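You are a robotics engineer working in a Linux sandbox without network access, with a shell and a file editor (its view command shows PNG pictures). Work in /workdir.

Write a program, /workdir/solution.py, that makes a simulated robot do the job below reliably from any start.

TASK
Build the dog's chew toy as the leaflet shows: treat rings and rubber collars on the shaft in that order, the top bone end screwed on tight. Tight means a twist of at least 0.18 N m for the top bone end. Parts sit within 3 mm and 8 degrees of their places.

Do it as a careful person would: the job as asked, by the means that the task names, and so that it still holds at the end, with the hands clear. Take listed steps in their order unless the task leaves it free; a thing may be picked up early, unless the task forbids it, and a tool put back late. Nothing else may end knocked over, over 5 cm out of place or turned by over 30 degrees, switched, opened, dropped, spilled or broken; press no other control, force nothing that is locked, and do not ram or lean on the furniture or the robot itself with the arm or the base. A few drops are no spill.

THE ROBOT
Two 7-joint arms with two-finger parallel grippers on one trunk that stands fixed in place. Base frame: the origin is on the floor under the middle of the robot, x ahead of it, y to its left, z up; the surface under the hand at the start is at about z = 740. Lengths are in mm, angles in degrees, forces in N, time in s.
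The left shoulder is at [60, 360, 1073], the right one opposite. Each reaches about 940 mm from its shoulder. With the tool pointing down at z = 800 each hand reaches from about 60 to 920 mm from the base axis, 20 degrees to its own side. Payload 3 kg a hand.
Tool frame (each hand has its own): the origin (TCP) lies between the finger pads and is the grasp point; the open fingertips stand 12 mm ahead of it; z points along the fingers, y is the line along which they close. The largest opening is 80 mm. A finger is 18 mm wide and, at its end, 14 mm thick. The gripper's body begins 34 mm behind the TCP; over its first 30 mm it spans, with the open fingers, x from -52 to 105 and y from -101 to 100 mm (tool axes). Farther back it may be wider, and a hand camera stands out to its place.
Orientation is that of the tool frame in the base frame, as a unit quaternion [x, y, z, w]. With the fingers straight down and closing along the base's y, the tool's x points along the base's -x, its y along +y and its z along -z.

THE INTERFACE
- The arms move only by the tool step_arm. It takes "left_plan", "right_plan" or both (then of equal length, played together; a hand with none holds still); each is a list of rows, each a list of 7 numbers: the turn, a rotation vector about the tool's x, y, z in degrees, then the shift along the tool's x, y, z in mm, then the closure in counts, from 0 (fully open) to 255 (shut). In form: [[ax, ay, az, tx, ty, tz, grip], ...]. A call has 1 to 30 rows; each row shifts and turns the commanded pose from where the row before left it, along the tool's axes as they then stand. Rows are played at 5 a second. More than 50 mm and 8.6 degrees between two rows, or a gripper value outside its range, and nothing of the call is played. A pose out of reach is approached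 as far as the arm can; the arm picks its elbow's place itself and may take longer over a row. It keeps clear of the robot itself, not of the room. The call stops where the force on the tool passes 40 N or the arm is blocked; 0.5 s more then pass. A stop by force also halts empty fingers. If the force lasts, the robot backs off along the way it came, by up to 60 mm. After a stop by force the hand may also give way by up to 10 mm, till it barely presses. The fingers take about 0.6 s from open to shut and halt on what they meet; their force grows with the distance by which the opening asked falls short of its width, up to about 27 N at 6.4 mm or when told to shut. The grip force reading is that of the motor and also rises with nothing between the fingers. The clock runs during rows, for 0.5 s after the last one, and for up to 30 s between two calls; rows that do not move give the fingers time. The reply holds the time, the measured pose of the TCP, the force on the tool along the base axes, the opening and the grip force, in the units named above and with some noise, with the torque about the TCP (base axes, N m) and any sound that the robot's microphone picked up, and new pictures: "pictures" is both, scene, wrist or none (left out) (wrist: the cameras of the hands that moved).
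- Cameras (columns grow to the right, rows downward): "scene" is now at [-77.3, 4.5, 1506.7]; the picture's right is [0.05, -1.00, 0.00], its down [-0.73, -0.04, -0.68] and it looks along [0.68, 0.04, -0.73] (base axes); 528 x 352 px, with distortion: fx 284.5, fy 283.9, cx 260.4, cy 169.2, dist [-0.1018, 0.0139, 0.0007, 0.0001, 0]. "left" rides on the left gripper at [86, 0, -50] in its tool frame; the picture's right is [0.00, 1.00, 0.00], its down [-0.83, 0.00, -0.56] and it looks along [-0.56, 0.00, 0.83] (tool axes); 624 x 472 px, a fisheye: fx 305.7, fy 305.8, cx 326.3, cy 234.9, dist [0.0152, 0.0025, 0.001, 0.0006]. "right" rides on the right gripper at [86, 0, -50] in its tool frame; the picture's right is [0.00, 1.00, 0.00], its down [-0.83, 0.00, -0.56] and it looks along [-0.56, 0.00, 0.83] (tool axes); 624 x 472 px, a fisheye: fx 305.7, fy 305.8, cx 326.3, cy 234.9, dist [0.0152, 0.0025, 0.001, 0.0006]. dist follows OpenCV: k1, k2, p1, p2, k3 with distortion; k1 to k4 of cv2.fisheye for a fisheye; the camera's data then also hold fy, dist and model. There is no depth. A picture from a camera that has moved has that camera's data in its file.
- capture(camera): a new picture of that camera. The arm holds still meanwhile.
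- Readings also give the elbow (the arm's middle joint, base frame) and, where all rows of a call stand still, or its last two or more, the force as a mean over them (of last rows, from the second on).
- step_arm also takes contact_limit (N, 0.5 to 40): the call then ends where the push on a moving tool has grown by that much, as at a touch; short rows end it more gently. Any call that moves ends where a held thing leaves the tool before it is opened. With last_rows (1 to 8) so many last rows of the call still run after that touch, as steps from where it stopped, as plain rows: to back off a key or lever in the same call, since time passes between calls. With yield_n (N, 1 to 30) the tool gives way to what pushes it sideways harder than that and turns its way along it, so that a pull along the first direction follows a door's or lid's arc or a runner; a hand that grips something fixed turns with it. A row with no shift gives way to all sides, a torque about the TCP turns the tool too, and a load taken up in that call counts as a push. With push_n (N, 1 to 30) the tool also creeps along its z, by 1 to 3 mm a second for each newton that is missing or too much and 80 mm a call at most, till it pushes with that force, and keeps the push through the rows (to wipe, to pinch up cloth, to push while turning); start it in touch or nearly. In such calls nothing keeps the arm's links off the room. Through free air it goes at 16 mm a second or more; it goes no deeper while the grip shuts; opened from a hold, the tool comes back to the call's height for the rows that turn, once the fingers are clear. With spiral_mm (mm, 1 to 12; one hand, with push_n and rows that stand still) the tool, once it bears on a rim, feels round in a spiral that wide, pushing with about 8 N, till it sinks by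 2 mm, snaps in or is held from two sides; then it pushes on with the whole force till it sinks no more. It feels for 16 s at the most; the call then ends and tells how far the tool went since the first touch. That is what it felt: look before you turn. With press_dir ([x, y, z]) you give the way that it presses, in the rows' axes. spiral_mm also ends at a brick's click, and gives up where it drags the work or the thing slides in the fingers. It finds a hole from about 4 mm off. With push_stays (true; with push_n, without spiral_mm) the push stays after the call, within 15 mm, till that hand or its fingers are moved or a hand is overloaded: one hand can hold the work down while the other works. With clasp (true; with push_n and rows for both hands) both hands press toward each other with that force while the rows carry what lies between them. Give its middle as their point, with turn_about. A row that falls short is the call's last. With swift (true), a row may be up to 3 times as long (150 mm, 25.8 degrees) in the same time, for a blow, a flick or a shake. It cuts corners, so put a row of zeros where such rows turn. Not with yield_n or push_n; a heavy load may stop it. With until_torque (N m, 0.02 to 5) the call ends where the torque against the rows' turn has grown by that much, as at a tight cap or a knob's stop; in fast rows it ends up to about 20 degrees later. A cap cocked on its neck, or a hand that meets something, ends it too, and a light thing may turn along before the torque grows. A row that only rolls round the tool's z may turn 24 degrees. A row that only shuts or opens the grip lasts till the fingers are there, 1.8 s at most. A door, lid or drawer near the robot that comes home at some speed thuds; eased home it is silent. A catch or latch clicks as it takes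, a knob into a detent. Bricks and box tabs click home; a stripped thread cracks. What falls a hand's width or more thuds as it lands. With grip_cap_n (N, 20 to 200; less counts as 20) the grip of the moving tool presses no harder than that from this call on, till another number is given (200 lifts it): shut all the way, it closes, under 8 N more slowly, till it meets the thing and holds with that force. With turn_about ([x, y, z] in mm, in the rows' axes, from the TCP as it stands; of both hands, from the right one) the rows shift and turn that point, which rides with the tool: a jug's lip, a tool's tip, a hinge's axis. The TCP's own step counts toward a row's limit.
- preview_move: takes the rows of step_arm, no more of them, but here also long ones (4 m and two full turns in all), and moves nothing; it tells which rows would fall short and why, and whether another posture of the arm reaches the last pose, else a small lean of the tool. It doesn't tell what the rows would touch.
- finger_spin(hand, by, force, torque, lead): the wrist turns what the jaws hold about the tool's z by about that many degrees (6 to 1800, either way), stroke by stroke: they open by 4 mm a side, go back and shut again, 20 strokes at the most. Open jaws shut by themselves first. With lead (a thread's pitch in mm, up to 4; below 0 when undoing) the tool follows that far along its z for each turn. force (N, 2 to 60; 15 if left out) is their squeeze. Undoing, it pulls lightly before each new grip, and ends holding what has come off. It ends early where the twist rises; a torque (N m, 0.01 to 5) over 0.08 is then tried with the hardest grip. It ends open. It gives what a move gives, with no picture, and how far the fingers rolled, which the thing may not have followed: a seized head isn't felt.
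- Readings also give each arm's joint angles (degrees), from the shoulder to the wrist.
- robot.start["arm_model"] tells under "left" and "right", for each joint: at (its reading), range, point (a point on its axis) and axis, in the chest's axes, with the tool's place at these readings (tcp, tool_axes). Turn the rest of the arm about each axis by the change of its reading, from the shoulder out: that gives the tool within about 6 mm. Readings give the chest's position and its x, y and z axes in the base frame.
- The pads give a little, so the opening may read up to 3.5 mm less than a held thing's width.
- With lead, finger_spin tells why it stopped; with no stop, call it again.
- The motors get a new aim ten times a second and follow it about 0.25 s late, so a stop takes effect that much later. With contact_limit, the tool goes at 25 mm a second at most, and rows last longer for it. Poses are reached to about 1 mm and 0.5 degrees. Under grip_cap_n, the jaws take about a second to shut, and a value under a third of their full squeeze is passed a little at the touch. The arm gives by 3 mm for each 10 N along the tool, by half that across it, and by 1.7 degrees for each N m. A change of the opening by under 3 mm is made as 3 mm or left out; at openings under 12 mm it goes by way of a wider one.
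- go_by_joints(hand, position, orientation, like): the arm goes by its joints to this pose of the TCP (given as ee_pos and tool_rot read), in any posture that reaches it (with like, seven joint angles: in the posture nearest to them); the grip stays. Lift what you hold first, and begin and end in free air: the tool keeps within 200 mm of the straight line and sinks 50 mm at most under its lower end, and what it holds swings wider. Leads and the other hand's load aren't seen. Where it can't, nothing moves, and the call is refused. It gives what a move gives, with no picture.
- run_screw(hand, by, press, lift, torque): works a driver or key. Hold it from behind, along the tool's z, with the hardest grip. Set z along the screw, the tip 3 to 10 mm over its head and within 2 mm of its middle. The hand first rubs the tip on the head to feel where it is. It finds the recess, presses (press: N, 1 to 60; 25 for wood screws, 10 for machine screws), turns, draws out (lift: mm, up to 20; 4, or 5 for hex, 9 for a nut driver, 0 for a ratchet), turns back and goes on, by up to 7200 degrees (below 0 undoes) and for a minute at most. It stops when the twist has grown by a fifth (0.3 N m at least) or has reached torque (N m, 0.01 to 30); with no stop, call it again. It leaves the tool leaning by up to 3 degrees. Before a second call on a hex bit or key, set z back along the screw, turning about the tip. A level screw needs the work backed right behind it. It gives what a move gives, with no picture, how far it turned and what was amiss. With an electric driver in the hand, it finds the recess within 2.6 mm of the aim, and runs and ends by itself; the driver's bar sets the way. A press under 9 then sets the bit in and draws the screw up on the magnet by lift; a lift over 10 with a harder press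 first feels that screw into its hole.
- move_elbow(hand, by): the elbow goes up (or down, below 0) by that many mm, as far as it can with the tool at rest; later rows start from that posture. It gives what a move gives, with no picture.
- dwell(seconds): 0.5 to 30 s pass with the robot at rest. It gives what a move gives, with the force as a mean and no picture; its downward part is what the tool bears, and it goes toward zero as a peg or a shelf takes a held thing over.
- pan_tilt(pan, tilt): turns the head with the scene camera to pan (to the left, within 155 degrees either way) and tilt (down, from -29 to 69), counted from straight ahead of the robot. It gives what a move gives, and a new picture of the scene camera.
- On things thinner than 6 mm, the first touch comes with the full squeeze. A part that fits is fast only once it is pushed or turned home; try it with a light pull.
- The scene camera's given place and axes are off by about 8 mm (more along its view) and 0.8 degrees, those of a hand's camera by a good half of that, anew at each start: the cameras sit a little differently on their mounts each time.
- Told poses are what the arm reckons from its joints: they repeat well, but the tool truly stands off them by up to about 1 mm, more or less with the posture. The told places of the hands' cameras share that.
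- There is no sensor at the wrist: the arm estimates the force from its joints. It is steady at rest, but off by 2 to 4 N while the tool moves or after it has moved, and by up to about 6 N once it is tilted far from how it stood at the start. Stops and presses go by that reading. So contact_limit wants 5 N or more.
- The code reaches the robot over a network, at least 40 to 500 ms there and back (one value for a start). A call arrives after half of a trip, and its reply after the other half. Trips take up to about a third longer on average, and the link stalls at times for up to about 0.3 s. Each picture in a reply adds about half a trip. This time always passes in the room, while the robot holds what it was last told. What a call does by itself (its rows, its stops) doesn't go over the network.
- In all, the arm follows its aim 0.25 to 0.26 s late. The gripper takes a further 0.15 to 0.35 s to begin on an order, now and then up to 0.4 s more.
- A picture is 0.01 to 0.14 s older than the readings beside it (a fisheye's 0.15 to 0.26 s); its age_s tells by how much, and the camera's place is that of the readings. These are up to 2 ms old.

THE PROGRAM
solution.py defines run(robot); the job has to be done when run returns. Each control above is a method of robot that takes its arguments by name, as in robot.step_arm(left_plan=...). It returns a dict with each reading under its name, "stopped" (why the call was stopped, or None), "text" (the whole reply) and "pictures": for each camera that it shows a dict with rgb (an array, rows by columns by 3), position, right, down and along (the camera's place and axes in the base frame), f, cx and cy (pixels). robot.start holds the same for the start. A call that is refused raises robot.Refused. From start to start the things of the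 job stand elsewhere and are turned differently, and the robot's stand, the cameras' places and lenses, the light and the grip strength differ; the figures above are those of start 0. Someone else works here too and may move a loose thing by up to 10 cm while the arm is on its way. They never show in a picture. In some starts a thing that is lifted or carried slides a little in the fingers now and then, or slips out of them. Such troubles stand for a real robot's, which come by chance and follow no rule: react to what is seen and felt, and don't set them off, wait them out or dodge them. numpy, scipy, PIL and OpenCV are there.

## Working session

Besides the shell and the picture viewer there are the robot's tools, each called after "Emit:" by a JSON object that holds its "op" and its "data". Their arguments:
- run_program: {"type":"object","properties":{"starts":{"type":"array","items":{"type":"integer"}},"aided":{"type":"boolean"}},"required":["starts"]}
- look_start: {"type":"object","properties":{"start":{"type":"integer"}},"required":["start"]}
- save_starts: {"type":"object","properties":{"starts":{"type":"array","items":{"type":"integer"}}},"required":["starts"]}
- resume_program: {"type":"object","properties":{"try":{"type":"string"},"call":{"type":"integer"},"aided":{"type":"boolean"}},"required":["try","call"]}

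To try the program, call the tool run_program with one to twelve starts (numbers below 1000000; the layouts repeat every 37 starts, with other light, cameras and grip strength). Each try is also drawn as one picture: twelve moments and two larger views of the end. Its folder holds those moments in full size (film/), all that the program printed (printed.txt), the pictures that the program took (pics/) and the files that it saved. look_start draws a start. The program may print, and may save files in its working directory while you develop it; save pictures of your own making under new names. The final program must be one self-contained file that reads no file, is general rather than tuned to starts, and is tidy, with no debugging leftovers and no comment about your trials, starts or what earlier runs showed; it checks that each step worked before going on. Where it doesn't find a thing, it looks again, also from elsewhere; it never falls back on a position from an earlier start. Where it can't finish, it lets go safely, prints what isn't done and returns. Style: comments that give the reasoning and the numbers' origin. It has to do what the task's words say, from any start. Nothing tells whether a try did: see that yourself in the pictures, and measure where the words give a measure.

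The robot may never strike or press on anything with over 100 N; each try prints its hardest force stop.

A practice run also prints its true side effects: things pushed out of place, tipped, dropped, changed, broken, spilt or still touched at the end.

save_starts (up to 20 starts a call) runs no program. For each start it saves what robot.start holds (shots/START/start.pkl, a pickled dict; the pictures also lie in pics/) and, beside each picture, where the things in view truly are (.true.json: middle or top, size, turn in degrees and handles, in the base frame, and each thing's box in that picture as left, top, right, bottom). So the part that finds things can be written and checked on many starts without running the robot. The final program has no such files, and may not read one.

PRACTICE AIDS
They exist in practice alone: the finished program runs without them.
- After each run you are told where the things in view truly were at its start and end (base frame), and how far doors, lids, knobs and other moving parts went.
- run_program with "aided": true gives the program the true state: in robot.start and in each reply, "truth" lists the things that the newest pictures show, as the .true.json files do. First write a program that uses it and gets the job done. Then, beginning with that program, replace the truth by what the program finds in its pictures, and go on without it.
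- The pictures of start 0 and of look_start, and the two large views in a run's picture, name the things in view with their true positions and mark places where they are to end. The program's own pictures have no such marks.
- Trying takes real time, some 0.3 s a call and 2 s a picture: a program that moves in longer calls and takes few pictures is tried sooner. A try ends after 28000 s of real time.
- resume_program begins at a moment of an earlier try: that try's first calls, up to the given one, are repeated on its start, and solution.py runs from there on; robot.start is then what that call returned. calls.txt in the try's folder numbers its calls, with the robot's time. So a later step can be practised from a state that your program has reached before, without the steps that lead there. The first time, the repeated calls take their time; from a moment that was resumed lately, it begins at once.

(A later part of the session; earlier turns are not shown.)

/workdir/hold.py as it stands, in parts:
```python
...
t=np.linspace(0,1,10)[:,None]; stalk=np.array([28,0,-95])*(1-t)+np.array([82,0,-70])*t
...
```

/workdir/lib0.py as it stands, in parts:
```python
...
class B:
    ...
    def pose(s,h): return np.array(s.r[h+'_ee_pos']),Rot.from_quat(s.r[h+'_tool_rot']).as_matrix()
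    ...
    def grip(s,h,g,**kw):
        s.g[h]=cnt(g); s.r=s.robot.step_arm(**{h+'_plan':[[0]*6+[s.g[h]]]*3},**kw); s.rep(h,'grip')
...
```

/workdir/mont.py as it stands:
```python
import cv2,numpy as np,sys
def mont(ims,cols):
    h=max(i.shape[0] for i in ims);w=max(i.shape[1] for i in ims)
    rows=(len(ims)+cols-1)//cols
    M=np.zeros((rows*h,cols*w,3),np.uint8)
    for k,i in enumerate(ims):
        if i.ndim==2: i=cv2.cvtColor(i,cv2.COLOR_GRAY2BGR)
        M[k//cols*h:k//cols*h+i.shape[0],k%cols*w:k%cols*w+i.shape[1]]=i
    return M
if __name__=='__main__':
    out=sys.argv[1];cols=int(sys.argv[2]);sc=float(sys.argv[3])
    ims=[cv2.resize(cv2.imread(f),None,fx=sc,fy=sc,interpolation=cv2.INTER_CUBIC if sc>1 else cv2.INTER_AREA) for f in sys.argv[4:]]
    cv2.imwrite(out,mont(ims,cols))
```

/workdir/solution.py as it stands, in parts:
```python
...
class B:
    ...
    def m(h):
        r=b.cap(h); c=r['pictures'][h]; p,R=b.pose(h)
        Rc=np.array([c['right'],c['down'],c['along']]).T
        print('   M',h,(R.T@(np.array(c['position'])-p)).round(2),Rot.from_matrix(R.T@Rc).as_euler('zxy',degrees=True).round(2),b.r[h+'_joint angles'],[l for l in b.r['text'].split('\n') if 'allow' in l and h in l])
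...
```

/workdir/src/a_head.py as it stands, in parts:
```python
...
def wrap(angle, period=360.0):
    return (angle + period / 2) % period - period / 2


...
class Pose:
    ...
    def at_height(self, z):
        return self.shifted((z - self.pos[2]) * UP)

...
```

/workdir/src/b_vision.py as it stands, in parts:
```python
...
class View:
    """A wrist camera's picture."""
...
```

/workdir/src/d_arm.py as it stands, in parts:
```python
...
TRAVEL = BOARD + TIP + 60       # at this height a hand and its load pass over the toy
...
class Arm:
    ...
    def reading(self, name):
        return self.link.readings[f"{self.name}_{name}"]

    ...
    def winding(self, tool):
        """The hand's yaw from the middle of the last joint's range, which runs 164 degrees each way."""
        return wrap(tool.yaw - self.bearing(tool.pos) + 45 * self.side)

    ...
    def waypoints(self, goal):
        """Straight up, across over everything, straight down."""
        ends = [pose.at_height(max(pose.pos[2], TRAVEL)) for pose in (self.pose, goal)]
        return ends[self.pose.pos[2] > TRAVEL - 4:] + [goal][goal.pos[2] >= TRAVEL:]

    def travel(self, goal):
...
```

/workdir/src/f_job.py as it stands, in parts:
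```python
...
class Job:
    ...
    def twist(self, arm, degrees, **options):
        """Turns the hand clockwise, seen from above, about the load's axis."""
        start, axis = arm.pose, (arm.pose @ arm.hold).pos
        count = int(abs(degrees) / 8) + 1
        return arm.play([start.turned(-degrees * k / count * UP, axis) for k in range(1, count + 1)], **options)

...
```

```bash
cd /workdir; cat src/f_job.py
```

```text
# ---------------------------------------------------------------- the job

EASY = 72           # a grip that costs more is cramped enough to move the toy out of its way
SEAT = 122.0        # height of the top bone end's underside when it is screwed home
STARTING_ANGLE = 19.0   # the thread binds this far past four turns, so the two ends then line up
TIGHT = 0.65        # N m as read: the 0.18 asked for, with the reading's 0.1 friction and 0.1 noise thrice


class Job:
    def __init__(self, robot):
        self.link = Link(robot)
        self.arms = [Arm(self.link, name) for name in ("right", "left")]
        self.board = self.shaft = self.place = None
        self.loose = []
        self.count = 0          # rings and collars on the shaft
        self.top = None         # the top bone end, once its thread has taken
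        self.tight = False

    @property
    def stack(self):
        return stack_on(self.shaft, self.count)

    def other(self, arm):
        return self.arms[arm is self.arms[0]]

    def around(self, thing, shaft=None):
        """Everything on the table but this thing."""
        shaft = shaft or self.shaft
        toy = [shaft, *stack_on(shaft, self.count)] if thing.key != "shaft" else []
        return [t for t in self.loose if t is not thing] + toy

    def takers(self, shaft=None):
        return [arm for arm in self.arms if station(arm, shaft or self.shaft, self.board)]

    def bring(self, arm, pose):
        self.other(arm).park()
        arm.travel(pose)

    # ------------------------------------------------------------ looking

    def survey(self, attempt):
        """Pictures of the board from three sides with each hand; later attempts stand elsewhere."""
        views = []
        dx, dy, dz = ((0, 0, 0), (-70, 60, 60), (30, -50, 30))[attempt % 3]
        for arm in self.arms:
            for x, y, yaw, lean in ((690, 110, 60, 0), (680, 270, -90, 0), (600, 200, 0, 8)):
                self.bring(arm, tool_pose([x + dx, (y + dy) * arm.side, 1005 + dz], yaw * arm.side, lean))
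                views.append(arm.look())
        return views

    def locate(self, views):
        """Finds the shaft, what is on it, and the parts still lying about. True if that is all."""
        shaft = find_shaft(self.count, views, self.board)
        if self.count < len(ORDER):
            grown = find_shaft(self.count + 1, views, self.board) if self.shaft else None
            if grown and self.is_seated(grown, self.count, views):
                shaft, self.count = grown, self.count + 1
        if not shaft:
            return False
        self.shaft, self.loose = shaft, []
        plans = [(tone - view.mount.white, seen) for view in views for tone, seen in [plan_view(view, BOARD + 12)]]
        wanted = [*ORDER[self.count:], "top"]
        for key in dict.fromkeys(wanted):
            self.loose += find_loose(key, wanted.count(key), views, plans, self.board, [shaft, *self.stack, *self.loose])
        return len(self.loose) == len(wanted)

    def is_seated(self, shaft, index, views):
        """Whether the part with this place in the order sits on the shaft at its own height."""
        *below, part = stack_on(shaft, index + 1)
        seat = part.pose
        quality = fit([part], views, [1, 1, 0.3, 0.5, 0.5, 1], [shaft, *below], (4, 3, 2.5))[0]
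        return (quality > 0.5 and np.linalg.norm(part.pose.pos - seat.pos) < 2.5
                and colour_match(part, views, [shaft]) > 0.15)

    def look_around(self):
        for attempt in range(3):
            views = self.survey(attempt)
            if self.board is None:
                self.calibrate(views)
            if self.board is not None and self.locate(views):
                return
        if self.board is None or self.shaft is None:
            raise Setback("the board with the shaft is not to be seen")

    def calibrate(self, views):
        """Corrects the cameras' mounts so that all pictures agree on where the parts lie."""
        board = find_board(views)
        if board is None:
            return
        mounts = [arm.mount for arm in self.arms]
        align_cameras(views, mounts)
        self.board = find_board(views) or board
        self.locate(views)
        things = [t for t in (self.shaft, *self.loose) if t and t.pose.tilt < 3]
        if things:
            fit(things, views, LYING, self.loose, (4, 3, 2.5, 2.5, 2.5), mounts)

    def confirm(self, thing, view, others):
        """Corrects a thing's pose from close by."""
        slack = LYING if thing.pose.tilt < 3 else TILTED / 3
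        for reaches in ((6, 4, 3, 2.5, 2.5), (24, 16, 10, 6, 4, 3, 2.5, 2.5)):
            seen = Thing(thing.key, thing.pose)
            if fit([seen], [view], slack, others, reaches)[0] > 0.6:
                thing.pose = seen.pose
                return
        raise Setback(f"the {thing.kind.name} is not where it was")

    def confirm_hold(self, arm, view):
        """Corrects the load's pose in the hand, in which it may have slid."""
        for slack, reaches in (([0.7] * 3 + [2] * 3, (6, 4, 3, 2.5, 2.5)), ([5] * 3 + [12] * 3, (30, 20, 14, 10, 6, 4, 3, 2.5, 2.5))):
            arm.load.pose = view.tool @ arm.hold
            if fit([arm.load], [view], slack, (), reaches)[0] > 0.5:
                arm.hold = view.tool.inverse() @ arm.load.pose
                return
        raise Setback(f"the {arm.load.kind.name} does not sit right in the hand")

    # ------------------------------------------------------------ picking up and setting down

    def choose(self, thing, shaft, limit=150):
        """The cheapest way to get at a thing with the shaft standing so, as (cost, arm, grip), or None."""
        takers, options = self.takers(shaft), []
        for arm in self.arms if takers else ():
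            found = best_grip(arm, thing, self.around(thing, shaft), self.board, limit, presses=True)
            if found:
                cost, grip = found
                handover = arm not in takers and not grip.cost
                options.append((cost + 30 * handover + 0.002 * abs(thing.pose.pos[1] - arm.shoulder[1]), arm, grip))
        return min(options, key=lambda option: option[0], default=None)

    def approach(self, arm, thing, grip):
        """Goes over a thing and has a close look at it. False if the arm cannot take this grip."""
        self.other(arm).park()
        if not arm.can_travel(thing.pose @ grip.pose):
            arm.refused.add((thing, grip))
            return False
        arm.opening = grip.gap or 50
        arm.travel((thing.pose @ grip.pose).shifted(70 * UP))
        self.confirm(thing, arm.look(), self.around(thing) + self.stack)
        return True

    def take(self, arm, thing, grip):
        tool = thing.pose @ grip.pose
        arm.go(tool.shifted(30 * UP))
        if arm.feel_to(tool.shifted(10 * UP), limit=7):
            raise Setback(f"the fingers met something on the way down to the {thing.kind.name}")
        arm.sink_to(tool)
        arm.set_fingers(thing.kind.squeeze)
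        # The jaws bring the thing to their middle, and turn a bone end square to them.
        hold = arm.pose.inverse() @ thing.pose
        middle = hold.out((thing.height - 5) * UP)
        if thing.key == "top":
            hold = hold.turned(-wrap(hold.yaw, 180) * UP, middle)
        arm.load, arm.hold = thing, hold.shifted([0, -middle[1], 0])
        if not arm.holds() or arm.gap > thing.kind.width + 3:
            arm.load = None
            arm.set_fingers(grip.gap)
            raise Setback(f"the fingers missed the {thing.kind.name}")
        self.loose = [t for t in self.loose if t is not thing]

    def set_down(self, arm, pose):
        """Lowers the load, which is over this pose, till the board bears it, and lets go."""
        thing, tool = arm.load, pose @ arm.hold.inverse()
        arm.feel_to(tool.shifted(4 * UP)) or arm.feel_to(tool.shifted(-1 * UP), step=1.2, limit=5)
        landed = arm.pose @ arm.hold
        thing.pose = upright([*landed.pos[:2], pose.pos[2]], landed.yaw)
        arm.release()
        arm.go(arm.pose.shifted(45 * UP))

    def set_aside(self, arm, grip):
        thing = arm.load
        spot = free_spot(arm, thing, grip, self.takers() or self.arms, self.around(thing), self.board)
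        if spot is None:
            raise Setback(f"there is no room to set the {thing.kind.name} down")
        arm.travel((spot @ arm.hold.inverse()).shifted(25 * UP))
        self.set_down(arm, spot)
        self.loose.append(thing)

    def drag(self, arm, thing, grip):
        """Draws a part that no grip gets at over the board: rubber pads hold better than slate."""
        others = self.around(thing)
        goal = drag_goal(arm, thing, grip, self.arms, others, self.board)
        if goal is None:
            arm.refused.add((thing, grip))
            return
        tool = thing.pose @ grip.pose
        arm.opening = 0
        arm.go(tool.shifted(8 * UP))
        arm.feel_to(tool.shifted(-2 * UP), step=1.2, limit=5)
        start = arm.pose
        arm.play(arm.path(start, start.shifted(goal.pose.pos - thing.pose.pos), 6), push_n=5,
                 press_dir=(-UP @ start.rot).tolist())
        thing.pose = thing.pose.shifted((arm.pose.pos - start.pos) * [1, 1, 0])
        arm.go(arm.pose.shifted(45 * UP))

    def move_toy(self, thing, cost):
        """Slides the shaft, held by its tip just clear of the board, to where it is not in the way
        of a thing that now costs this much to get at. False if that is no help."""
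        others = [t for t in self.loose if t is not thing]
        unhindered = [best_grip(arm, thing, others, self.board, presses=True) for arm in self.arms]
        limit = max(min((found[0] for found in unhindered if found), default=cost) + 8, 45)
        if limit > cost - 8:
            return False
        for arm in sorted(self.arms, key=lambda arm: abs(arm.shoulder[1] - self.shaft.pose.pos[1])):
            found = best_grip(arm, self.shaft, self.loose, self.board)
            goal = found and next((moved for moved in slides(arm, self.shaft, found[1], self.loose, self.board)
                                   if self.choose(thing, moved, limit)), None)
            if goal and self.approach(arm, self.shaft, found[1]):
                self.take(arm, self.shaft, found[1])
                arm.go(arm.pose.shifted(4 * UP), tolerance=1.5)
                arm.go((goal.pose @ arm.hold.inverse()).shifted(4 * UP), tolerance=1.5, step=8)
                self.set_down(arm, goal.pose)
                return True
        return False

    def fetch(self, key):
        """Returns an arm that reaches the shaft and holds such a part squarely. A part that has to
        be taken at a lean, or by the other arm, is first put where that can be done."""
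        for _ in range(12):
            things = [t for t in self.loose if t.key == key]
            if not things:
                raise Setback(f"no {KINDS[key].name} is to be seen")
            # Of two alike, the one nearer the shaft goes first: the stack will grow beside it.
            thing = min(things, key=lambda t: np.linalg.norm(t.pose.pos - self.shaft.pose.pos))
            cost, arm, grip = self.choose(thing, self.shaft) or (np.inf, None, None)
            if cost > EASY and self.move_toy(thing, cost):
                continue
            if not arm:
                break
            if not self.approach(arm, thing, grip):
                continue
            if not grip.gap:
                self.drag(arm, thing, grip)
                continue
            self.take(arm, thing, grip)
            if not grip.cost and arm in self.takers():
                return arm
            self.set_aside(arm, grip)
        raise Setback(f"no hand gets at the {KINDS[key].name}")

    # ------------------------------------------------------------ rings and collars

    def aim(self, arm, over):
        """Looks at the load and the shaft in one picture, so that the camera's errors cancel, and
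        brings the load's underside to 4 mm over the tip."""
        arm.travel(over)
        view = arm.look()
        self.confirm_hold(arm, view)
        self.confirm(self.shaft, view, [*self.stack, arm.load])

    def thread(self, arm):
        """Puts the ring or collar in the hand on the shaft."""
        part = arm.load
        for nudge in (0, 0, 1.3, -1.3, 2.4, -2.4):      # along the line of sight, where aim is worst
            over = station(arm, self.shaft, self.board)
            if over is None:
                raise Setback("the shaft is out of reach")
            self.aim(arm, over)
            tip = self.shaft.pose.out(TIP * UP) + nudge * over.rot[:, 0]
            arm.sink_to(arm.placing(tip + 4 * UP))
            if arm.feel_to(arm.placing(tip - 5 * UP), step=1.5, limit=5):
                continue
            # Down to its seat, or till the palm, 34 mm behind the TCP, is 5 mm from the tip.
            seat = stack_on(self.shaft, self.count + 1)[-1].pose.pos
            low = arm.placing(seat + 2 * UP)
            arm.feel_to(low.at_height(max(low.pos[2], tip[2] - 29)), step=3, limit=6)
            arm.release()
            arm.go(arm.pose.at_height(over.pos[2]), step=20)
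            view = arm.look()
            self.confirm(self.shaft, view, stack_on(self.shaft, self.count + 1))
            if not self.is_seated(self.shaft, self.count, [view]):
                raise Setback(f"the {part.kind.name} is not on its seat")
            self.count += 1
            return
        raise Setback(f"the {part.kind.name} does not go over the tip")

    # ------------------------------------------------------------ the top bone end

    def twist(self, arm, degrees, **options):
        """Turns the hand clockwise, seen from above, about the load's axis."""
        start, axis = arm.pose, (arm.pose @ arm.hold).pos
        count = int(abs(degrees) / 8) + 1
        return arm.play([start.turned(-degrees * k / count * UP, axis) for k in range(1, count + 1)], **options)

    def start_thread(self, arm):
        """Sets the top on the tip and gives it its first turn; it sinks only if the thread takes."""
        top = arm.load
        for nudge in (0, 0, 1.2, -1.2):
            over = station(arm, self.shaft, self.board)
            if over is None:
                raise Setback("the shaft is out of reach")
            # From higher up the camera sees the tip past the near lobe.
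            over = over.shifted(65 * UP)
            over = over.turned((wrap(self.shaft.pose.yaw + STARTING_ANGLE - over.yaw + 90, 180) - 90) * UP * 0, over.pos)
            want = self.shaft.pose.yaw + STARTING_ANGLE
            winding = 55 + wrap(arm.winding(tool_pose(over.pos, want)) - 55, 180)
            self.aim(arm, over.turned((winding - arm.winding(over)) * UP, over.pos))
            tip = self.shaft.pose.out(TIP * UP) + nudge * arm.pose.rot[:, 0]
            yaw_by = wrap(self.shaft.pose.yaw + STARTING_ANGLE - (arm.pose @ arm.hold).yaw, 180)
            arm.sink_to(arm.placing(tip + 4 * UP, yaw_by))
            arm.feel_to(arm.placing(tip - 4 * UP), step=1.2, limit=5)
            arm.play([arm.pose] * 3, push_n=6)
            before, stroke = arm.pose.pos[2], arm.winding(arm.pose) + 140
            self.twist(arm, stroke, push_n=6)
            sunk = before - arm.pose.pos[2]
            depth = tip[2] - (arm.pose @ arm.hold).pos[2]
            if sunk > 0.6 * PITCH * stroke / 360 and depth > 1.5 or depth > 3.5:
                self.top = top
                return
            self.twist(arm, -stroke, push_n=3)
        raise Setback("the top's thread does not take")

    def see_base(self, view, others):
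        """Finds how the lower bone end is turned under the top, whatever it was before."""
        axis = [*self.top.pose.pos[:2], self.shaft.pose.pos[2]]
        tries = []
        for yaw in self.shaft.pose.yaw + np.arange(0, 180, 15):
            shaft = Thing("shaft", upright(axis, yaw))
            quality = fit([shaft], [view], LYING / [4, 4, 1, 1, 1, 1], [*stack_on(shaft, self.count), *others], (8, 5, 3, 2.5))[0]
            tries.append((quality, shaft))
            if quality > 0.8:
                break
        quality, shaft = max(tries, key=lambda t: t[0])
        if quality < 0.5:
            raise Setback("the lower bone end is not under the top")
        self.shaft = shaft

    def grip_top(self, arm):
        """Takes the top on the shaft by its waist, with the wrist wound back for half a turn."""
        top = self.top
        grip = grips("top")[0]
        tool = top.pose @ grip.pose
        tool = tool.turned((70 + wrap(arm.winding(tool) - 70, 180) - arm.winding(tool)) * UP, tool.pos)
        arm.opening = 60
        self.bring(arm, tool.shifted(42 * UP))
        view = arm.look()
        quality = fit([top], [view], [3, 3, 0.6, 0.3, 0.3, 8], self.stack, (16, 10, 6, 4, 3, 2.5, 2.5))[0]
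        if quality < 0.5:
            raise Setback("the top is not on the shaft")
        self.see_base(view, [top])
        flip = upright([0, 0, 0], 180 * (abs(wrap((top.pose @ grip.pose).yaw - arm.pose.yaw)) > 90))
        top.pose = upright(top.pose.pos, top.pose.yaw) @ flip
        self.take(arm, top, grip)

    def screw(self, arm):
        """Half a turn at a time, pressing lightly, till the top is home and takes the shaft along."""
        for _ in range(14):
            if arm.load:
                self.top.pose = arm.pose @ arm.hold
                arm.release()
                arm.go(arm.pose.shifted(42 * UP), step=20)
            self.grip_top(arm)
            if self.top.pose.pos[2] - self.shaft.pose.pos[2] > SEAT + 1.2 * PITCH:
                self.twist(arm, 180, push_n=6)
                continue
            for _ in range(3):
                yaw = self.shaft.pose.yaw
                self.twist(arm, 60, push_n=6)
                self.top.pose = arm.pose @ arm.hold
                self.see_base(arm.look(), [self.top])
                if wrap(yaw - self.shaft.pose.yaw, 180) > 15:
                    return
        raise Setback("the top does not come home")

    def carry_toy(self, arm, pos, yaw_by, lift):
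        """Moves the toy, which hangs from the top in the hand, slowly and this high over pos."""
        height = (arm.pose @ arm.hold).pos[2] - self.shaft.pose.pos[2]
        return arm.placing(pos + (SEAT + lift) * UP, yaw_by)

    def tighten(self, arm):
        """The board's friction holds less than the twist asked for, and no hand fits on the lower
        end while it stands. So the toy is raised, and the other hand pinches a lobe from below."""
        helper = self.other(arm)
        spot = np.array([self.board.pos[0] - 60, 0, BOARD])
        yaw_by = arm.winding(tool_pose(spot, 90 * helper.side)) + arm.bearing(spot) - arm.winding(arm.pose) - arm.bearing(arm.pose.pos)
        yaw_by += wrap(90 - self.shaft.pose.yaw - yaw_by, 180)
        yaw = self.shaft.pose.yaw + yaw_by
        arm.go(arm.placing([*self.top.pose.pos[:2], BOARD + SEAT + 4]), tolerance=1.5, step=5)
        arm.go(arm.placing(spot + (SEAT + 4) * UP, yaw_by), tolerance=1.5, step=15)

        pinch = tool_pose([-28, 0, 13], 0, 60)
        facing = -90 * helper.side
        helper.opening = 62
        helper.travel(upright(spot + 60 * UP, facing) @ pinch @ upright([0, 0, -70]))
        arm.go(arm.pose.shifted(56 * UP), step=15)
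        self.top.pose = arm.pose @ arm.hold
        shaft = Thing("shaft", upright(self.top.pose.pos - SEAT * UP, facing + wrap(yaw - facing, 180)))
        quality = fit([shaft], [helper.look(), arm.look()], [5, 5, 2, 1, 1, 8], [*stack_on(shaft, self.count), self.top], (20, 12, 8, 5, 3, 2.5))[0]
        if quality < 0.5:
            raise Setback("the toy does not hang where it should")
        tool = upright(shaft.pose.pos, shaft.pose.yaw) @ pinch
        helper.go(tool @ upright([0, 0, -40]))
        helper.feel_to(tool, step=5, limit=7)
        helper.set_fingers(0)
        if abs(helper.gap - 39) < 4:
            zero = arm.reading("moment")[2]
            turned = 0
            while turned < 70 and not self.tight:
                self.twist(arm, 2.5)
                self.link.step(**{f"{arm.name}_plan": arm.rows([arm.pose] * 3)})
                turned += 2.5
                self.tight = arm.reading("moment")[2] - zero > TIGHT
            self.twist(arm, -8)
        helper.set_fingers(62)
        helper.go(helper.pose @ upright([0, 0, -70]), step=20)
        shaft_yaw = shaft.pose.yaw - (arm.pose.yaw - self.top.pose.yaw) * 0
        arm.go(arm.placing(spot + (SEAT + 4) * UP), tolerance=1.5, step=15)
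        helper.park()
        self.top.pose = arm.pose @ arm.hold
        self.shaft = Thing("shaft", upright(spot + 4 * UP, shaft_yaw))
        self.see_base(arm.look(), [self.top])
        back = wrap(self.place.yaw - self.shaft.pose.yaw, 180)
        goal = arm.placing(self.place.pos + (SEAT + 4) * UP, back)
        arm.go(goal, tolerance=1.5, step=15)
        load = arm.pose @ arm.hold
        self.set_down(arm, upright(self.place.pos + SEAT * UP, load.yaw))
        self.shaft.pose = self.place

    # ------------------------------------------------------------ all of it

    def build(self):
        self.look_around()
        self.place = self.shaft.pose
        setbacks = 0
        while not self.tight:
            try:
                if self.count < len(ORDER):
                    self.thread(self.fetch(ORDER[self.count]))
                    print(f"{KINDS[ORDER[self.count - 1]].name} is on the shaft")
                else:
                    arm = self.fetch("top")
                    self.start_thread(arm)
                    self.screw(arm)
                    self.tighten(arm)
                    break
            except Setback as setback:
                print(setback)
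                setbacks += 1
                if setbacks > 3 or self.top:
                    raise
                for arm in self.arms:
                    if arm.load:
                        self.set_aside(arm, Grip(arm.hold.inverse(), arm.load.kind.width + 16, 0))
                self.look_around()
        for arm in self.arms:
            arm.park()


def run(robot):
    try:
        Job(robot).build()
    except Setback as setback:
        print("not finished:", setback)
```

```bash
cd /workdir; cat dev.py t4.py; cat solution.py; cat shots/0/pics/000_scene.true.json | head -80; ls runs
```

```text
import glob,json,cv2,numpy as np,sys
def src(): return ''.join(open(f).read() for f in sorted(glob.glob('/workdir/src/[a-y]_*.py')))
exec(compile(src(),'src','exec'),globals())
from mont import mont
np.set_printoptions(precision=2,suppress=True,linewidth=200)
NAMES={'bone shaft':'shaft','top bone end':'top','rawhide ring':'rawhide','sweet potato ring':'potato',**{c+' rubber collar':c for c in('blue','green','purple','red')}}
a_=np.radians(34.2); MA=np.array([[0,1,0],[-np.cos(a_),0,-np.sin(a_)],[-np.sin(a_),0,np.cos(a_)]]).T
def oldview(f,mount,gap=80):
    d=json.load(open(f[:-4]+'.json')); d['rgb']=cv2.imread(f)[...,::-1].copy()
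    R=np.array([d['right'],d['down'],d['along']]).T@MA.T
    v=View(d,Pose(np.array(d['position'])-R@mount.place,R),gap,mount); v.file=f; return v
def truth(T):
    out=[]
    for t in T:
        if t['name'] in NAMES:
            c=np.array(t['centre'],float); h=t['size'][2]
            R=turn([0,-t['tilt'],0])@turn([0,0,t['yaw']])
            p=c-R[:,2]*h/2
            if not t['tilt'] and abs(p[2]-752)<1.1: p[2]=752
            out.append(Thing(NAMES[t['name']],Pose(p,R)))
    return out
def draw(v,things,others=(),s=3,crop=None,size=None):
    im=cv2.resize(np.clip(v.rgb[...,::-1]*1.2,0,255).astype(np.uint8),None,fx=s,fy=s,interpolation=cv2.INTER_CUBIC); A=[]
    for t in things:
        P,N=visible_outline(t,v,others or things)
        px=(v.pixels(P)+.5)*s-.5; A.append(px)
        for p in px: cv2.circle(im,(int(p[0]*16),int(p[1]*16)),14,(255,255,0),-1,cv2.LINE_AA,4)
    if crop:
        A=np.concatenate(A)
        if not len(A): return np.zeros((size,size,3),np.uint8)
        c=(A.min(0)+A.max(0))/2; r=np.ptp(A,axis=0).max()/2+crop*s
        im=cv2.getRectSubPix(im,(int(2*r),int(2*r)),tuple(c))
        if size: im=cv2.resize(im,(size,size),interpolation=cv2.INTER_AREA)
    return im
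from dev import *
import pickle,time
class FakeRobot:
    def __init__(s,n): s.start=pickle.load(open(f'shots/{n}/start.pkl','rb'))
class FJ(Job):
    out=''
    def approach(s,arm,thing,grip): return True
    def take(s,arm,thing,grip):
        arm.load=thing; arm.hold=grip.pose.inverse(); s.loose=[t for t in s.loose if t is not thing]
        room=clearance(arm,thing.pose@grip.pose,grip.gap,s.around(thing),s.board)
        s.out+=(' .' if not grip.cost and thing.key!='shaft' else f' {thing.key[:3]}:{arm.name[0]}{grip.pose.tilt:.0f}')+(f'(room {room:.0f})' if room<6 else '')
    def set_down(s,arm,pose): s.out+='>%d'%np.linalg.norm(pose.pos-arm.load.pose.pos); arm.load.pose=pose; arm.load=None
    def drag(self,arm,thing,grip):
        others=self.around(thing)
        goal=drag_goal(arm,thing,grip,self.arms,others,self.board)
        if goal is None: arm.refused.add((thing,grip)); self.out+=' nodrag'; return
        self.out+=f' drag {thing.key[:3]}:{arm.name[0]}{grip.pose.tilt:.0f}>%d'%np.linalg.norm(goal.pose.pos-thing.pose.pos); thing.pose=goal.pose
Arm.go=Arm.travel=lambda *a,**k:None
for n in [int(a) for a in sys.argv[1:]] or range(37):
    j=FJ(FakeRobot(n)); t0=time.time()
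    J=json.load(open(f'shots/{n}/pics/000_scene.true.json'))['things']; T=truth(J); B=[t for t in J if 'board' in t['name']]
    j.board=upright([*B[0]['centre'][:2],752],B[0]['yaw']+90) if B else find_board([oldview(f'shots/{n}/pics/000_{a.name}.png',a.mount) for a in j.arms])
    j.shaft=T[0]; j.loose=T[1:]
    try:
        for k in [*ORDER,'top']: j.fetch(k).load=None; j.count=min(8,j.count+1)
    except Setback as e: j.out+=' FAIL '+str(e)
    print(n,j.out,'%.0fs'%(time.time()-t0))
import numpy as np, time
from scipy.spatial.transform import Rotation as Rot
D=np.diag([-1.,1,-1])
def RR(yaw=0,pitch=0,roll=0): return Rot.from_euler('ZYX',[yaw,-pitch,roll],degrees=True).as_matrix()@D
def cnt(mm): return float(np.clip((80-mm)/80*255,0,255))
class B:
    def __init__(s,robot): s.robot=robot; s.r=robot.start; s.g={'left':0,'right':0}
    def pose(s,h): return np.array(s.r[h+'_ee_pos']),Rot.from_quat(s.r[h+'_tool_rot']).as_matrix()
    def rep(s,h,tag=''):
        r=s.r
        extra=[l[:90] for l in r['text'].split('\n') if not l.startswith(('left_','right_','chest','head pan','clock','left joints','right joints'))]
        e=Rot.from_matrix(s.pose(h)[1]@D).as_euler('ZYX',degrees=True).round(1).tolist()
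        print(tag,r['clock'],h,r[h+'_ee_pos'],e,'F',r[h+'_contact_force'],'M',r[h+'_moment'],'gap',r[h+'_finger_gap'],r[h+'_grip_force'],' | '.join(extra))
    def go(s,h,p,R=None,g=None,v=40,w=8,tag='',**kw):
        p0,R0=s.pose(h); p=np.array(p,float)
        if R is None: R=R0
        if g is not None: s.g[h]=cnt(g)
        rv=Rot.from_matrix(R0.T@R).as_rotvec()
        n=int(max(np.linalg.norm(p-p0)/v,np.degrees(np.linalg.norm(rv))/w))+1
        rows=[];Rc=R0
        for i in range(n):
            rows.append(list(np.degrees(rv/n))+list(Rc.T@(p-p0)/n)+[s.g[h]]);Rc=Rc@Rot.from_rotvec(rv/n).as_matrix()
        rows.append([0]*6+[s.g[h]])
        while rows:
            s.r=s.robot.step_arm(**{h+'_plan':rows[:30]},**kw); rows=rows[30:]
            if s.r['stopped']: break
        s.rep(h,tag); return s.r
    def grip(s,h,g,**kw):
        s.g[h]=cnt(g); s.r=s.robot.step_arm(**{h+'_plan':[[0]*6+[s.g[h]]]*3},**kw); s.rep(h,'grip')
    def cap(s,h): return s.robot.capture(camera=h)
    def goc(s,h,p,R=None,tol=1.5,**kw):
        if R is None: R=s.pose(h)[1]
        for i in range(3):
            s.go(h,p,R,**kw)
            if np.linalg.norm(s.pose(h)[0]-p)<tol or s.r['stopped']: break
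def run(robot):
    b=B(robot)
    def m(h):
        r=b.cap(h); c=r['pictures'][h]; p,R=b.pose(h)
        Rc=np.array([c['right'],c['down'],c['along']]).T
        print('   M',h,(R.T@(np.array(c['position'])-p)).round(2),Rot.from_matrix(R.T@Rc).as_euler('zxy',degrees=True).round(2),b.r[h+'_joint angles'],[l for l in b.r['text'].split('\n') if 'allow' in l and h in l])
    for h,s in(('left',1),('right',-1)):
        m(h)
        for p,R in [((600,200*s,1000),RR(0)),((600,200*s,1000),RR(90)),((600,200*s,1000),RR(0)),((600,200*s,1000),RR(-90)),((700,100*s,950),RR(0,30)),((500,400*s,1050),RR(0))]:
            b.go(h,p,R); m(h)
    print(robot.preview_move(right_plan=[[0,0,0,-500,0,0,0],[0,0,200,0,0,0,0]]))
{"time_s": 0.0, "things": [{"name": "bone shaft", "centre": [635.0, 45.0, 819.0], "size": [92.0, 40.0, 134.0], "yaw": -91.0, "tilt": 0, "foot_top_z": [752.0, 886.0], "box": [251, 135, 276, 166]}, {"name": "rawhide ring", "centre": [734.0, -166.0, 756.0], "size": [50.0, 50.0, 9.0], "yaw": -116.0, "tilt": 0, "foot_top_z": [752.0, 761.0], "box": [312, 141, 326, 151]}, {"name": "blue rubber collar", "centre": [546.0, 86.0, 759.0], "size": [42.0, 42.0, 15.0], "yaw": -93.0, "tilt": 0, "foot_top_z": [752.0, 767.0], "box": [244, 174, 256, 185]}, {"name": "sweet potato ring", "centre": [729.0, 211.0, 756.0], "size": [50.0, 50.0, 9.0], "yaw": 5.0, "tilt": 0, "foot_top_z": [752.0, 761.0], "box": [216, 138, 229, 148]}, {"name": "green rubber collar", "centre": [558.0, -237.0, 759.0], "size": [42.0, 42.0, 15.0], "yaw": -133.0, "tilt": 0, "foot_top_z": [752.0, 767.0], "box": [337, 176, 349, 186]}, {"name": "sweet potato ring", "centre": [548.0, -33.0, 756.0], "size": [50.0, 50.0, 9.0], "yaw": 124.0, "tilt": 0, "foot_top_z": [752.0, 761.0], "box": [277, 175, 291, 187]}, {"name": "purple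 rubber collar", "centre": [586.0, 190.0, 759.0], "size": [42.0, 42.0, 15.0], "yaw": 94.0, "tilt": 0, "foot_top_z": [752.0, 767.0], "box": [216, 164, 228, 175]}, {"name": "rawhide ring", "centre": [642.0, -149.0, 756.0], "size": [50.0, 50.0, 9.0], "yaw": 96.0, "tilt": 0, "foot_top_z": [752.0, 761.0], "box": [309, 158, 323, 169]}, {"name": "red rubber collar", "centre": [721.0, -64.0, 759.0], "size": [42.0, 42.0, 15.0], "yaw": 99.0, "tilt": 0, "foot_top_z": [752.0, 767.0], "box": [287, 142, 298, 151]}, {"name": "top bone end", "centre": [808.0, -65.0, 765.0], "size": [92.0, 40.0, 26.0], "yaw": -112.0, "tilt": 0, "foot_top_z": [752.0, 778.0], "box": [282, 124, 304, 139]}, {"name": "chew toy parts board", "centre": [685.0, 44.0, 746.0], "size": [640.0, 320.0, 12.0], "yaw": -91.0, "tilt": 0, "foot_top_z": [740.0, 752.0], "box": [171, 124, 354, 194]}]}002_start1
004_start0
005_start0
006_start0
007_start0
008_start0
009_start0
010_start0
011_start0
012_start0
013_start0
014_start0
015_start6
```

View /workdir/start0/pics/000_scene.png

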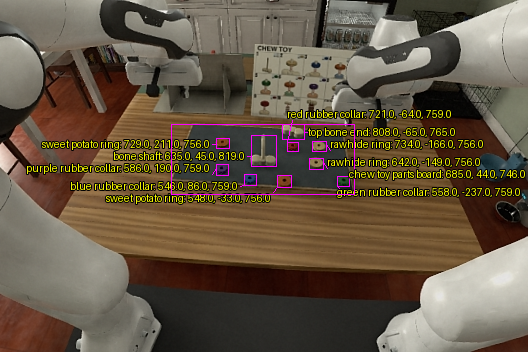

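```bash
cd /workdir; cat > src/z_dbg.py <<'EOF'


# ================================================================ DEV ONLY
import pickle as _pickle, functools as _ft, time as _time, traceback as _tb
np.set_printoptions(precision=1, suppress=True, linewidth=200)
_NAMES={'bone shaft':'shaft','top bone end':'top','rawhide ring':'rawhide','sweet potato ring':'potato',**{c+' rubber collar':c for c in('blue','green','purple','red')}}
_S={'depth':0,'job':None,'truth':None,'n':0,'calls':0}
_LOG=open('log.txt','w',buffering=1)
def _log(*a):
    j=_S['job']; t=j.link.readings['clock'] if j and hasattr(j,'link') else 0
    print(f"{t:6.1f} c{_S['calls']:<4d}"+'  '*_S['depth'],*a,file=_LOG)
def _fmt(x):
    if isinstance(x,Arm): return x.name
    if isinstance(x,Thing): return f'{x.key}@{_fmt(x.pose)}'
    if isinstance(x,Pose): return f'{x.pos} y{x.yaw:.1f} t{x.tilt:.1f}'
    if isinstance(x,Grip): return f'grip(c{x.cost} gap{x.gap} {_fmt(x.pose)})'
    if isinstance(x,View): return f'v{x.n}'
    if isinstance(x,(list,tuple)): return '['+', '.join(map(_fmt,x))+']' if len(x)<4 else f'[{len(x)}]'
    if isinstance(x,float): return f'{x:.2f}'
    return str(x)
def _true(thing):
    T=[t for t in _S['truth'] or [] if _NAMES.get(t['name'])==thing.key]
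    if not T: return ''
    c=thing.pose.out(thing.height/2*UP); t=min(T,key=lambda t:np.linalg.norm(c-t['centre']))
    return f"err{c-t['centre']}"+(f" yaw{wrap(thing.pose.yaw-t['yaw'],180):.1f}" if thing.key in('top','shaft') else '')+(f" truetilt{t['tilt']}" if t['tilt'] else '')
def _wrap(cls,name,after=None):
    f=getattr(cls,name)
    @_ft.wraps(f)
    def g(self,*a,**k):
        if cls is Job: _S['job']=self
        _log((self.name+'.' if cls is Arm else '')+name,*map(_fmt,a),*(f'{q}={_fmt(v)}' for q,v in k.items()))
        _S['depth']+=1; t0=_time.process_time()
        try:
            r=f(self,*a,**k)
            if r is not None or after: _log('->',_fmt(r) if r is not None else '',after(self,*a) if after else '',f'cpu{_time.process_time()-t0:.0f}' if _time.process_time()-t0>2 else '')
            return r
        except Setback as e:
            _log('!!',e); raise
        finally: _S['depth']-=1
    setattr(cls,name,g)
def _state(arm): return f"{_fmt(arm.pose)} F{arm.reading('contact_force')} M{arm.reading('moment')} gap{arm.gap} gf{arm.reading('grip_force')} q7 {arm.reading('joint angles')[6]} w{arm.winding(arm.pose):.0f}"
_after={'locate':lambda j,*a:f'count {j.count} '+''.join(f'\n{"":20}{_fmt(t)} {_true(t)}' for t in [j.shaft,*j.loose] if t),
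        'calibrate':lambda j,*a:_fmt(j.board)+''.join(f' {m.name} {m.mount.shift} {m.mount.twist.round(2).tolist()} {m.mount.white.round(2).tolist() if m.mount.white is not None else None}' for m in j.arms),
        'confirm':lambda j,t,*a:_fmt(t)+' '+_true(t),
        'confirm_hold':lambda j,arm,*a:_fmt(arm.hold)+' '+_true(arm.load),
        'see_base':lambda j,*a:_fmt(j.shaft)+' '+_true(j.shaft)+' top '+_fmt(j.top)+' '+_true(j.top),
        'twist':lambda j,arm,*a:_state(arm),
        'take':lambda j,arm,*a:_state(arm)}
for _n,_f in list(vars(Job).items()):
    if callable(_f) and _n not in('__init__','other','around','takers','bring','choose','build'): _wrap(Job,_n,_after.get(_n))
for _n in ('feel_to','sink_to','set_fingers'): _wrap(Arm,_n,lambda a,*x:_state(a))
for _n in ('travel',): _wrap(Arm,_n)
_fit=fit
def fit(things,views,*a,**k):
    q=_fit(things,views,*a,**k)
    if len(views)<3: _log('fit',_fmt(things),_fmt(views),q.round(2).tolist())
    return q
_View_init=View.__init__
def _vi(self,picture,tool,gap,mount):
    _View_init(self,picture,tool,gap,mount); self.n=_S['n']=_S['n']+1
    cv2.imwrite(f'v{self.n:03d}.png',np.asarray(picture['rgb'])[...,::-1])
    _pickle.dump(dict(pic={k:v for k,v in picture.items() if k!='rgb'},tool=(tool.pos,tool.rot),gap=gap,mount=vars(mount),truth=_S['truth'],arm=_S.get('cam')),open(f'v{self.n:03d}.pkl','wb'))
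View.__init__=_vi
class _Robot:
    def __init__(s,r): s._r=r; s.start=r.start; s.Refused=r.Refused; _S['truth']=r.start.get('truth')
    def __getattr__(s,n):
        f=getattr(s._r,n)
        def g(**k):
            r=f(**k); _S['calls']+=1
            if n=='capture': _S['truth']=r.get('truth'); _S['cam']=k['camera']
            if r.get('stopped'): _log('STOP',r['stopped'][:200])
            for l in r['text'].split('\n'):
                if l.startswith(('sound','heard')) or 'thud' in l or 'click' in l or 'crack' in l or 'allow' in l: _log('TEXT',l[:200])
            return r
        return g
_run=run
def run(robot):
    try: _run(_Robot(robot))
    except Exception: _log(_tb.format_exc()); raise
    _log('END cpu',_time.process_time())
EOF
cat > build.sh <<'EOF'
#!/bin/sh
cd /workdir
if [ "$1" = final ]; then cat src/[a-y]_*.py > solution.py; else cat src/[a-z]_*.py > solution.py; fi
python3 -m py_compile solution.py && wc -l solution.py
EOF
chmod +x build.sh; ./build.sh; ls runs/015_start6 runs/012_start0 | head -30; grep -n "truth" e*.py hold.py lib0.py | head
```

```text
1408 solution.py
runs/012_start0:
calls.txt
film
film.png
pics
printed.txt
solution.py

runs/015_start6:
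calls.txt
film
film.png
pics
printed.txt
solution.py
e1.py:3:    T=robot.start['truth']
e1.py:18:        print([(t['name'],t['centre'],t['tilt']) for t in r['truth'] if np.linalg.norm(np.array(t['centre'][:2])-sh[:2])<30])
e2.py:3:    T=robot.start['truth']
e2.py:20:        print([(t['name'],t['centre'],t['tilt']) for t in r['truth'] if np.linalg.norm(np.array(t['centre'][:2])-sh[:2])<30])
e3.py:5:        r=b.cap(c); T={t['name']:t for t in r['truth'] if 'bone' in t['name']}; print('    ',[(t['centre'],t['yaw'],t['tilt']) for t in T.values()]); return T
```

Emit:
{"op": "run_program", "data": {"starts": [0], "aided": true}}

```text
start 0: the program crashed; ended at 0 s after 0 calls; force stops 0; side effects: none; picture: runs/016_start0/film.png
truly, at the start (base frame, mm): bone shaft middle [635.0, 45.0, 819.0], turned -91.0 degrees; rawhide ring middle [734.0, -166.0, 756.0], turned -116.0 degrees; blue rubber collar middle [546.0, 86.0, 759.0], turned -93.0 degrees; sweet potato ring middle [729.0, 211.0, 756.0], turned 5.0 degrees; green rubber collar middle [558.0, -237.0, 759.0], turned -133.0 degrees; sweet potato ring middle [548.0, -33.0, 756.0], turned 124.0 degrees; purple rubber collar middle [586.0, 190.0, 759.0], turned 94.0 degrees; rawhide ring middle [642.0, -149.0, 756.0], turned 96.0 degrees; red rubber collar middle [721.0, -64.0, 759.0], turned 99.0 degrees; top bone end middle [808.0, -65.0, 765.0], turned -112.0 degrees; chew toy parts board middle [685.0, 44.0, 746.0], turned -91.0 degrees
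truly, at the end (base frame, mm): bone shaft middle [635.0, 45.0, 819.0], turned -91.0 degrees; rawhide ring middle [734.0, -166.0, 756.0], turned -116.0 degrees; blue rubber collar middle [546.0, 86.0, 759.0], turned -93.0 degrees; sweet potato ring middle [729.0, 211.0, 756.0], turned 5.0 degrees; green rubber collar middle [558.0, -237.0, 759.0], turned -133.0 degrees; sweet potato ring middle [548.0, -33.0, 756.0], turned 124.0 degrees; purple rubber collar middle [586.0, 190.0, 759.0], turned 94.0 degrees; rawhide ring middle [642.0, -149.0, 756.0], turned 96.0 degrees; red rubber collar middle [721.0, -64.0, 759.0], turned 99.0 degrees; top bone end middle [808.0, -65.0, 765.0], turned -112.0 degrees; chew toy parts board middle [685.0, 44.0, 746.0], turned -91.0 degrees
Traceback (most recent call last):
  File "solution.py", line 1406, in run
    try: _run(_Robot(robot))
         ~~~~^^^^^^^^^^^^^^^
  File "solution.py", line 1326, in run
    Job(robot).build()
    ~~~~~~~~~~~~~~~~^^
  File "solution.py", line 1297, in build
    self.look_around()
    ~~~~~~~~~~~~~~~~^^
  File "solution.py", line 1362, in g
    r=f(self,*a,**k)
  File "solution.py", line 953, in look_around
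    views = self.survey(attempt)
  File "solution.py", line 1362, in g
    r=f(self,*a,**k)
  File "solution.py", line 923, in survey
    self.bring(arm, tool_pose([x + dx, (y + dy) * arm.side, 1005 + dz], yaw * arm.side, lean))
    ~~~~~~~~~~^^^^^^^^^^^^^^^^^^^^^^^^^^^^^^^^^^^^^^^^^^^^^^^^^^^^^^^^^^^^^^^^^^^^^^^^^^^^^^^^
  File "solution.py", line 912, in bring
    self.other(arm).park()
    ~~~~~~~~~~~~~~~~~~~~^^
  File "solution.py", line 686, in park
    self.travel(self.home)
    ~~~~~~~~~~~^^^^^^^^^^^
  File "solution.py", line 1362, in g
    r=f(self,*a,**k)
  File "solution.py", line 675, in travel
    for pose in self.waypoints(goal):
                ~~~~~~~~~~~~~~^^^^^^
  File "solution.py", line 672, in waypoints
    return ends[self.pose.pos[2] > TRAVEL - 4:] + [goal][goal.pos[2] >= TRAVEL:]
           ~~~~^^^^^^^^^^^^^^^^^^^^^^^^^^^^^^^^
TypeError: slice indices must be integers or None or have an __index__ method
```

```bash
cd /workdir; python3 - <<'EOF'
import re
p='src/d_arm.py'; s=open(p).read()
s=s.replace('''        ends = [pose.at_height(max(pose.pos[2], TRAVEL)) for pose in (self.pose, goal)]
        return ends[self.pose.pos[2] > TRAVEL - 4:] + [goal][goal.pos[2] >= TRAVEL:]
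''','''        up = [self.pose.at_height(TRAVEL)] if self.pose.pos[2] < TRAVEL - 4 else []
        across = [goal.at_height(TRAVEL)] if goal.pos[2] < TRAVEL else []
        return [*up, *across, goal]
''')
open(p,'w').write(s)
EOF
./build.sh; ls runs/016_start0
```

```text
1409 solution.py
film
film.png
log.txt
pics
printed.txt
solution.py
```

Emit:
{"op": "run_program", "data": {"starts": [0], "aided": true}}

```text
start 0: the program ran to its end; ended at 729 s after 432 calls; force stops 0; side effects: none; picture: runs/017_start0/film.png
truly, at the start (base frame, mm): bone shaft middle [635.0, 45.0, 819.0], turned -91.0 degrees; rawhide ring middle [734.0, -166.0, 756.0], turned -116.0 degrees; blue rubber collar middle [546.0, 86.0, 759.0], turned -93.0 degrees; sweet potato ring middle [729.0, 211.0, 756.0], turned 5.0 degrees; green rubber collar middle [558.0, -237.0, 759.0], turned -133.0 degrees; sweet potato ring middle [548.0, -33.0, 756.0], turned 124.0 degrees; purple rubber collar middle [586.0, 190.0, 759.0], turned 94.0 degrees; rawhide ring middle [642.0, -149.0, 756.0], turned 96.0 degrees; red rubber collar middle [721.0, -64.0, 759.0], turned 99.0 degrees; top bone end middle [808.0, -65.0, 765.0], turned -112.0 degrees; chew toy parts board middle [685.0, 44.0, 746.0], turned -91.0 degrees
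truly, at the end (base frame, mm): bone shaft middle [633.0, 46.0, 819.0], turned -91.0 degrees; rawhide ring middle [632.0, 46.0, 854.0], turned -133.0 degrees; blue rubber collar middle [633.0, 46.0, 794.0], turned -97.0 degrees; sweet potato ring middle [633.0, 46.0, 830.0], turned -11.0 degrees; green rubber collar middle [632.0, 46.0, 818.0], turned -133.0 degrees; sweet potato ring middle [633.0, 47.0, 806.0], turned 107.0 degrees; purple rubber collar middle [632.0, 47.0, 842.0], turned 84.0 degrees; rawhide ring middle [633.0, 46.0, 782.0], turned 90.0 degrees; red rubber collar middle [633.0, 46.0, 866.0], turned 96.0 degrees; top bone end middle [633.0, 46.0, 887.0], turned -108.0 degrees
rawhide ring is on the shaft
blue collar is on the shaft
sweet potato ring is on the shaft
green collar is on the shaft
sweet potato ring is on the shaft
purple collar is on the shaft
rawhide ring is on the shaft
red collar is on the shaft
```

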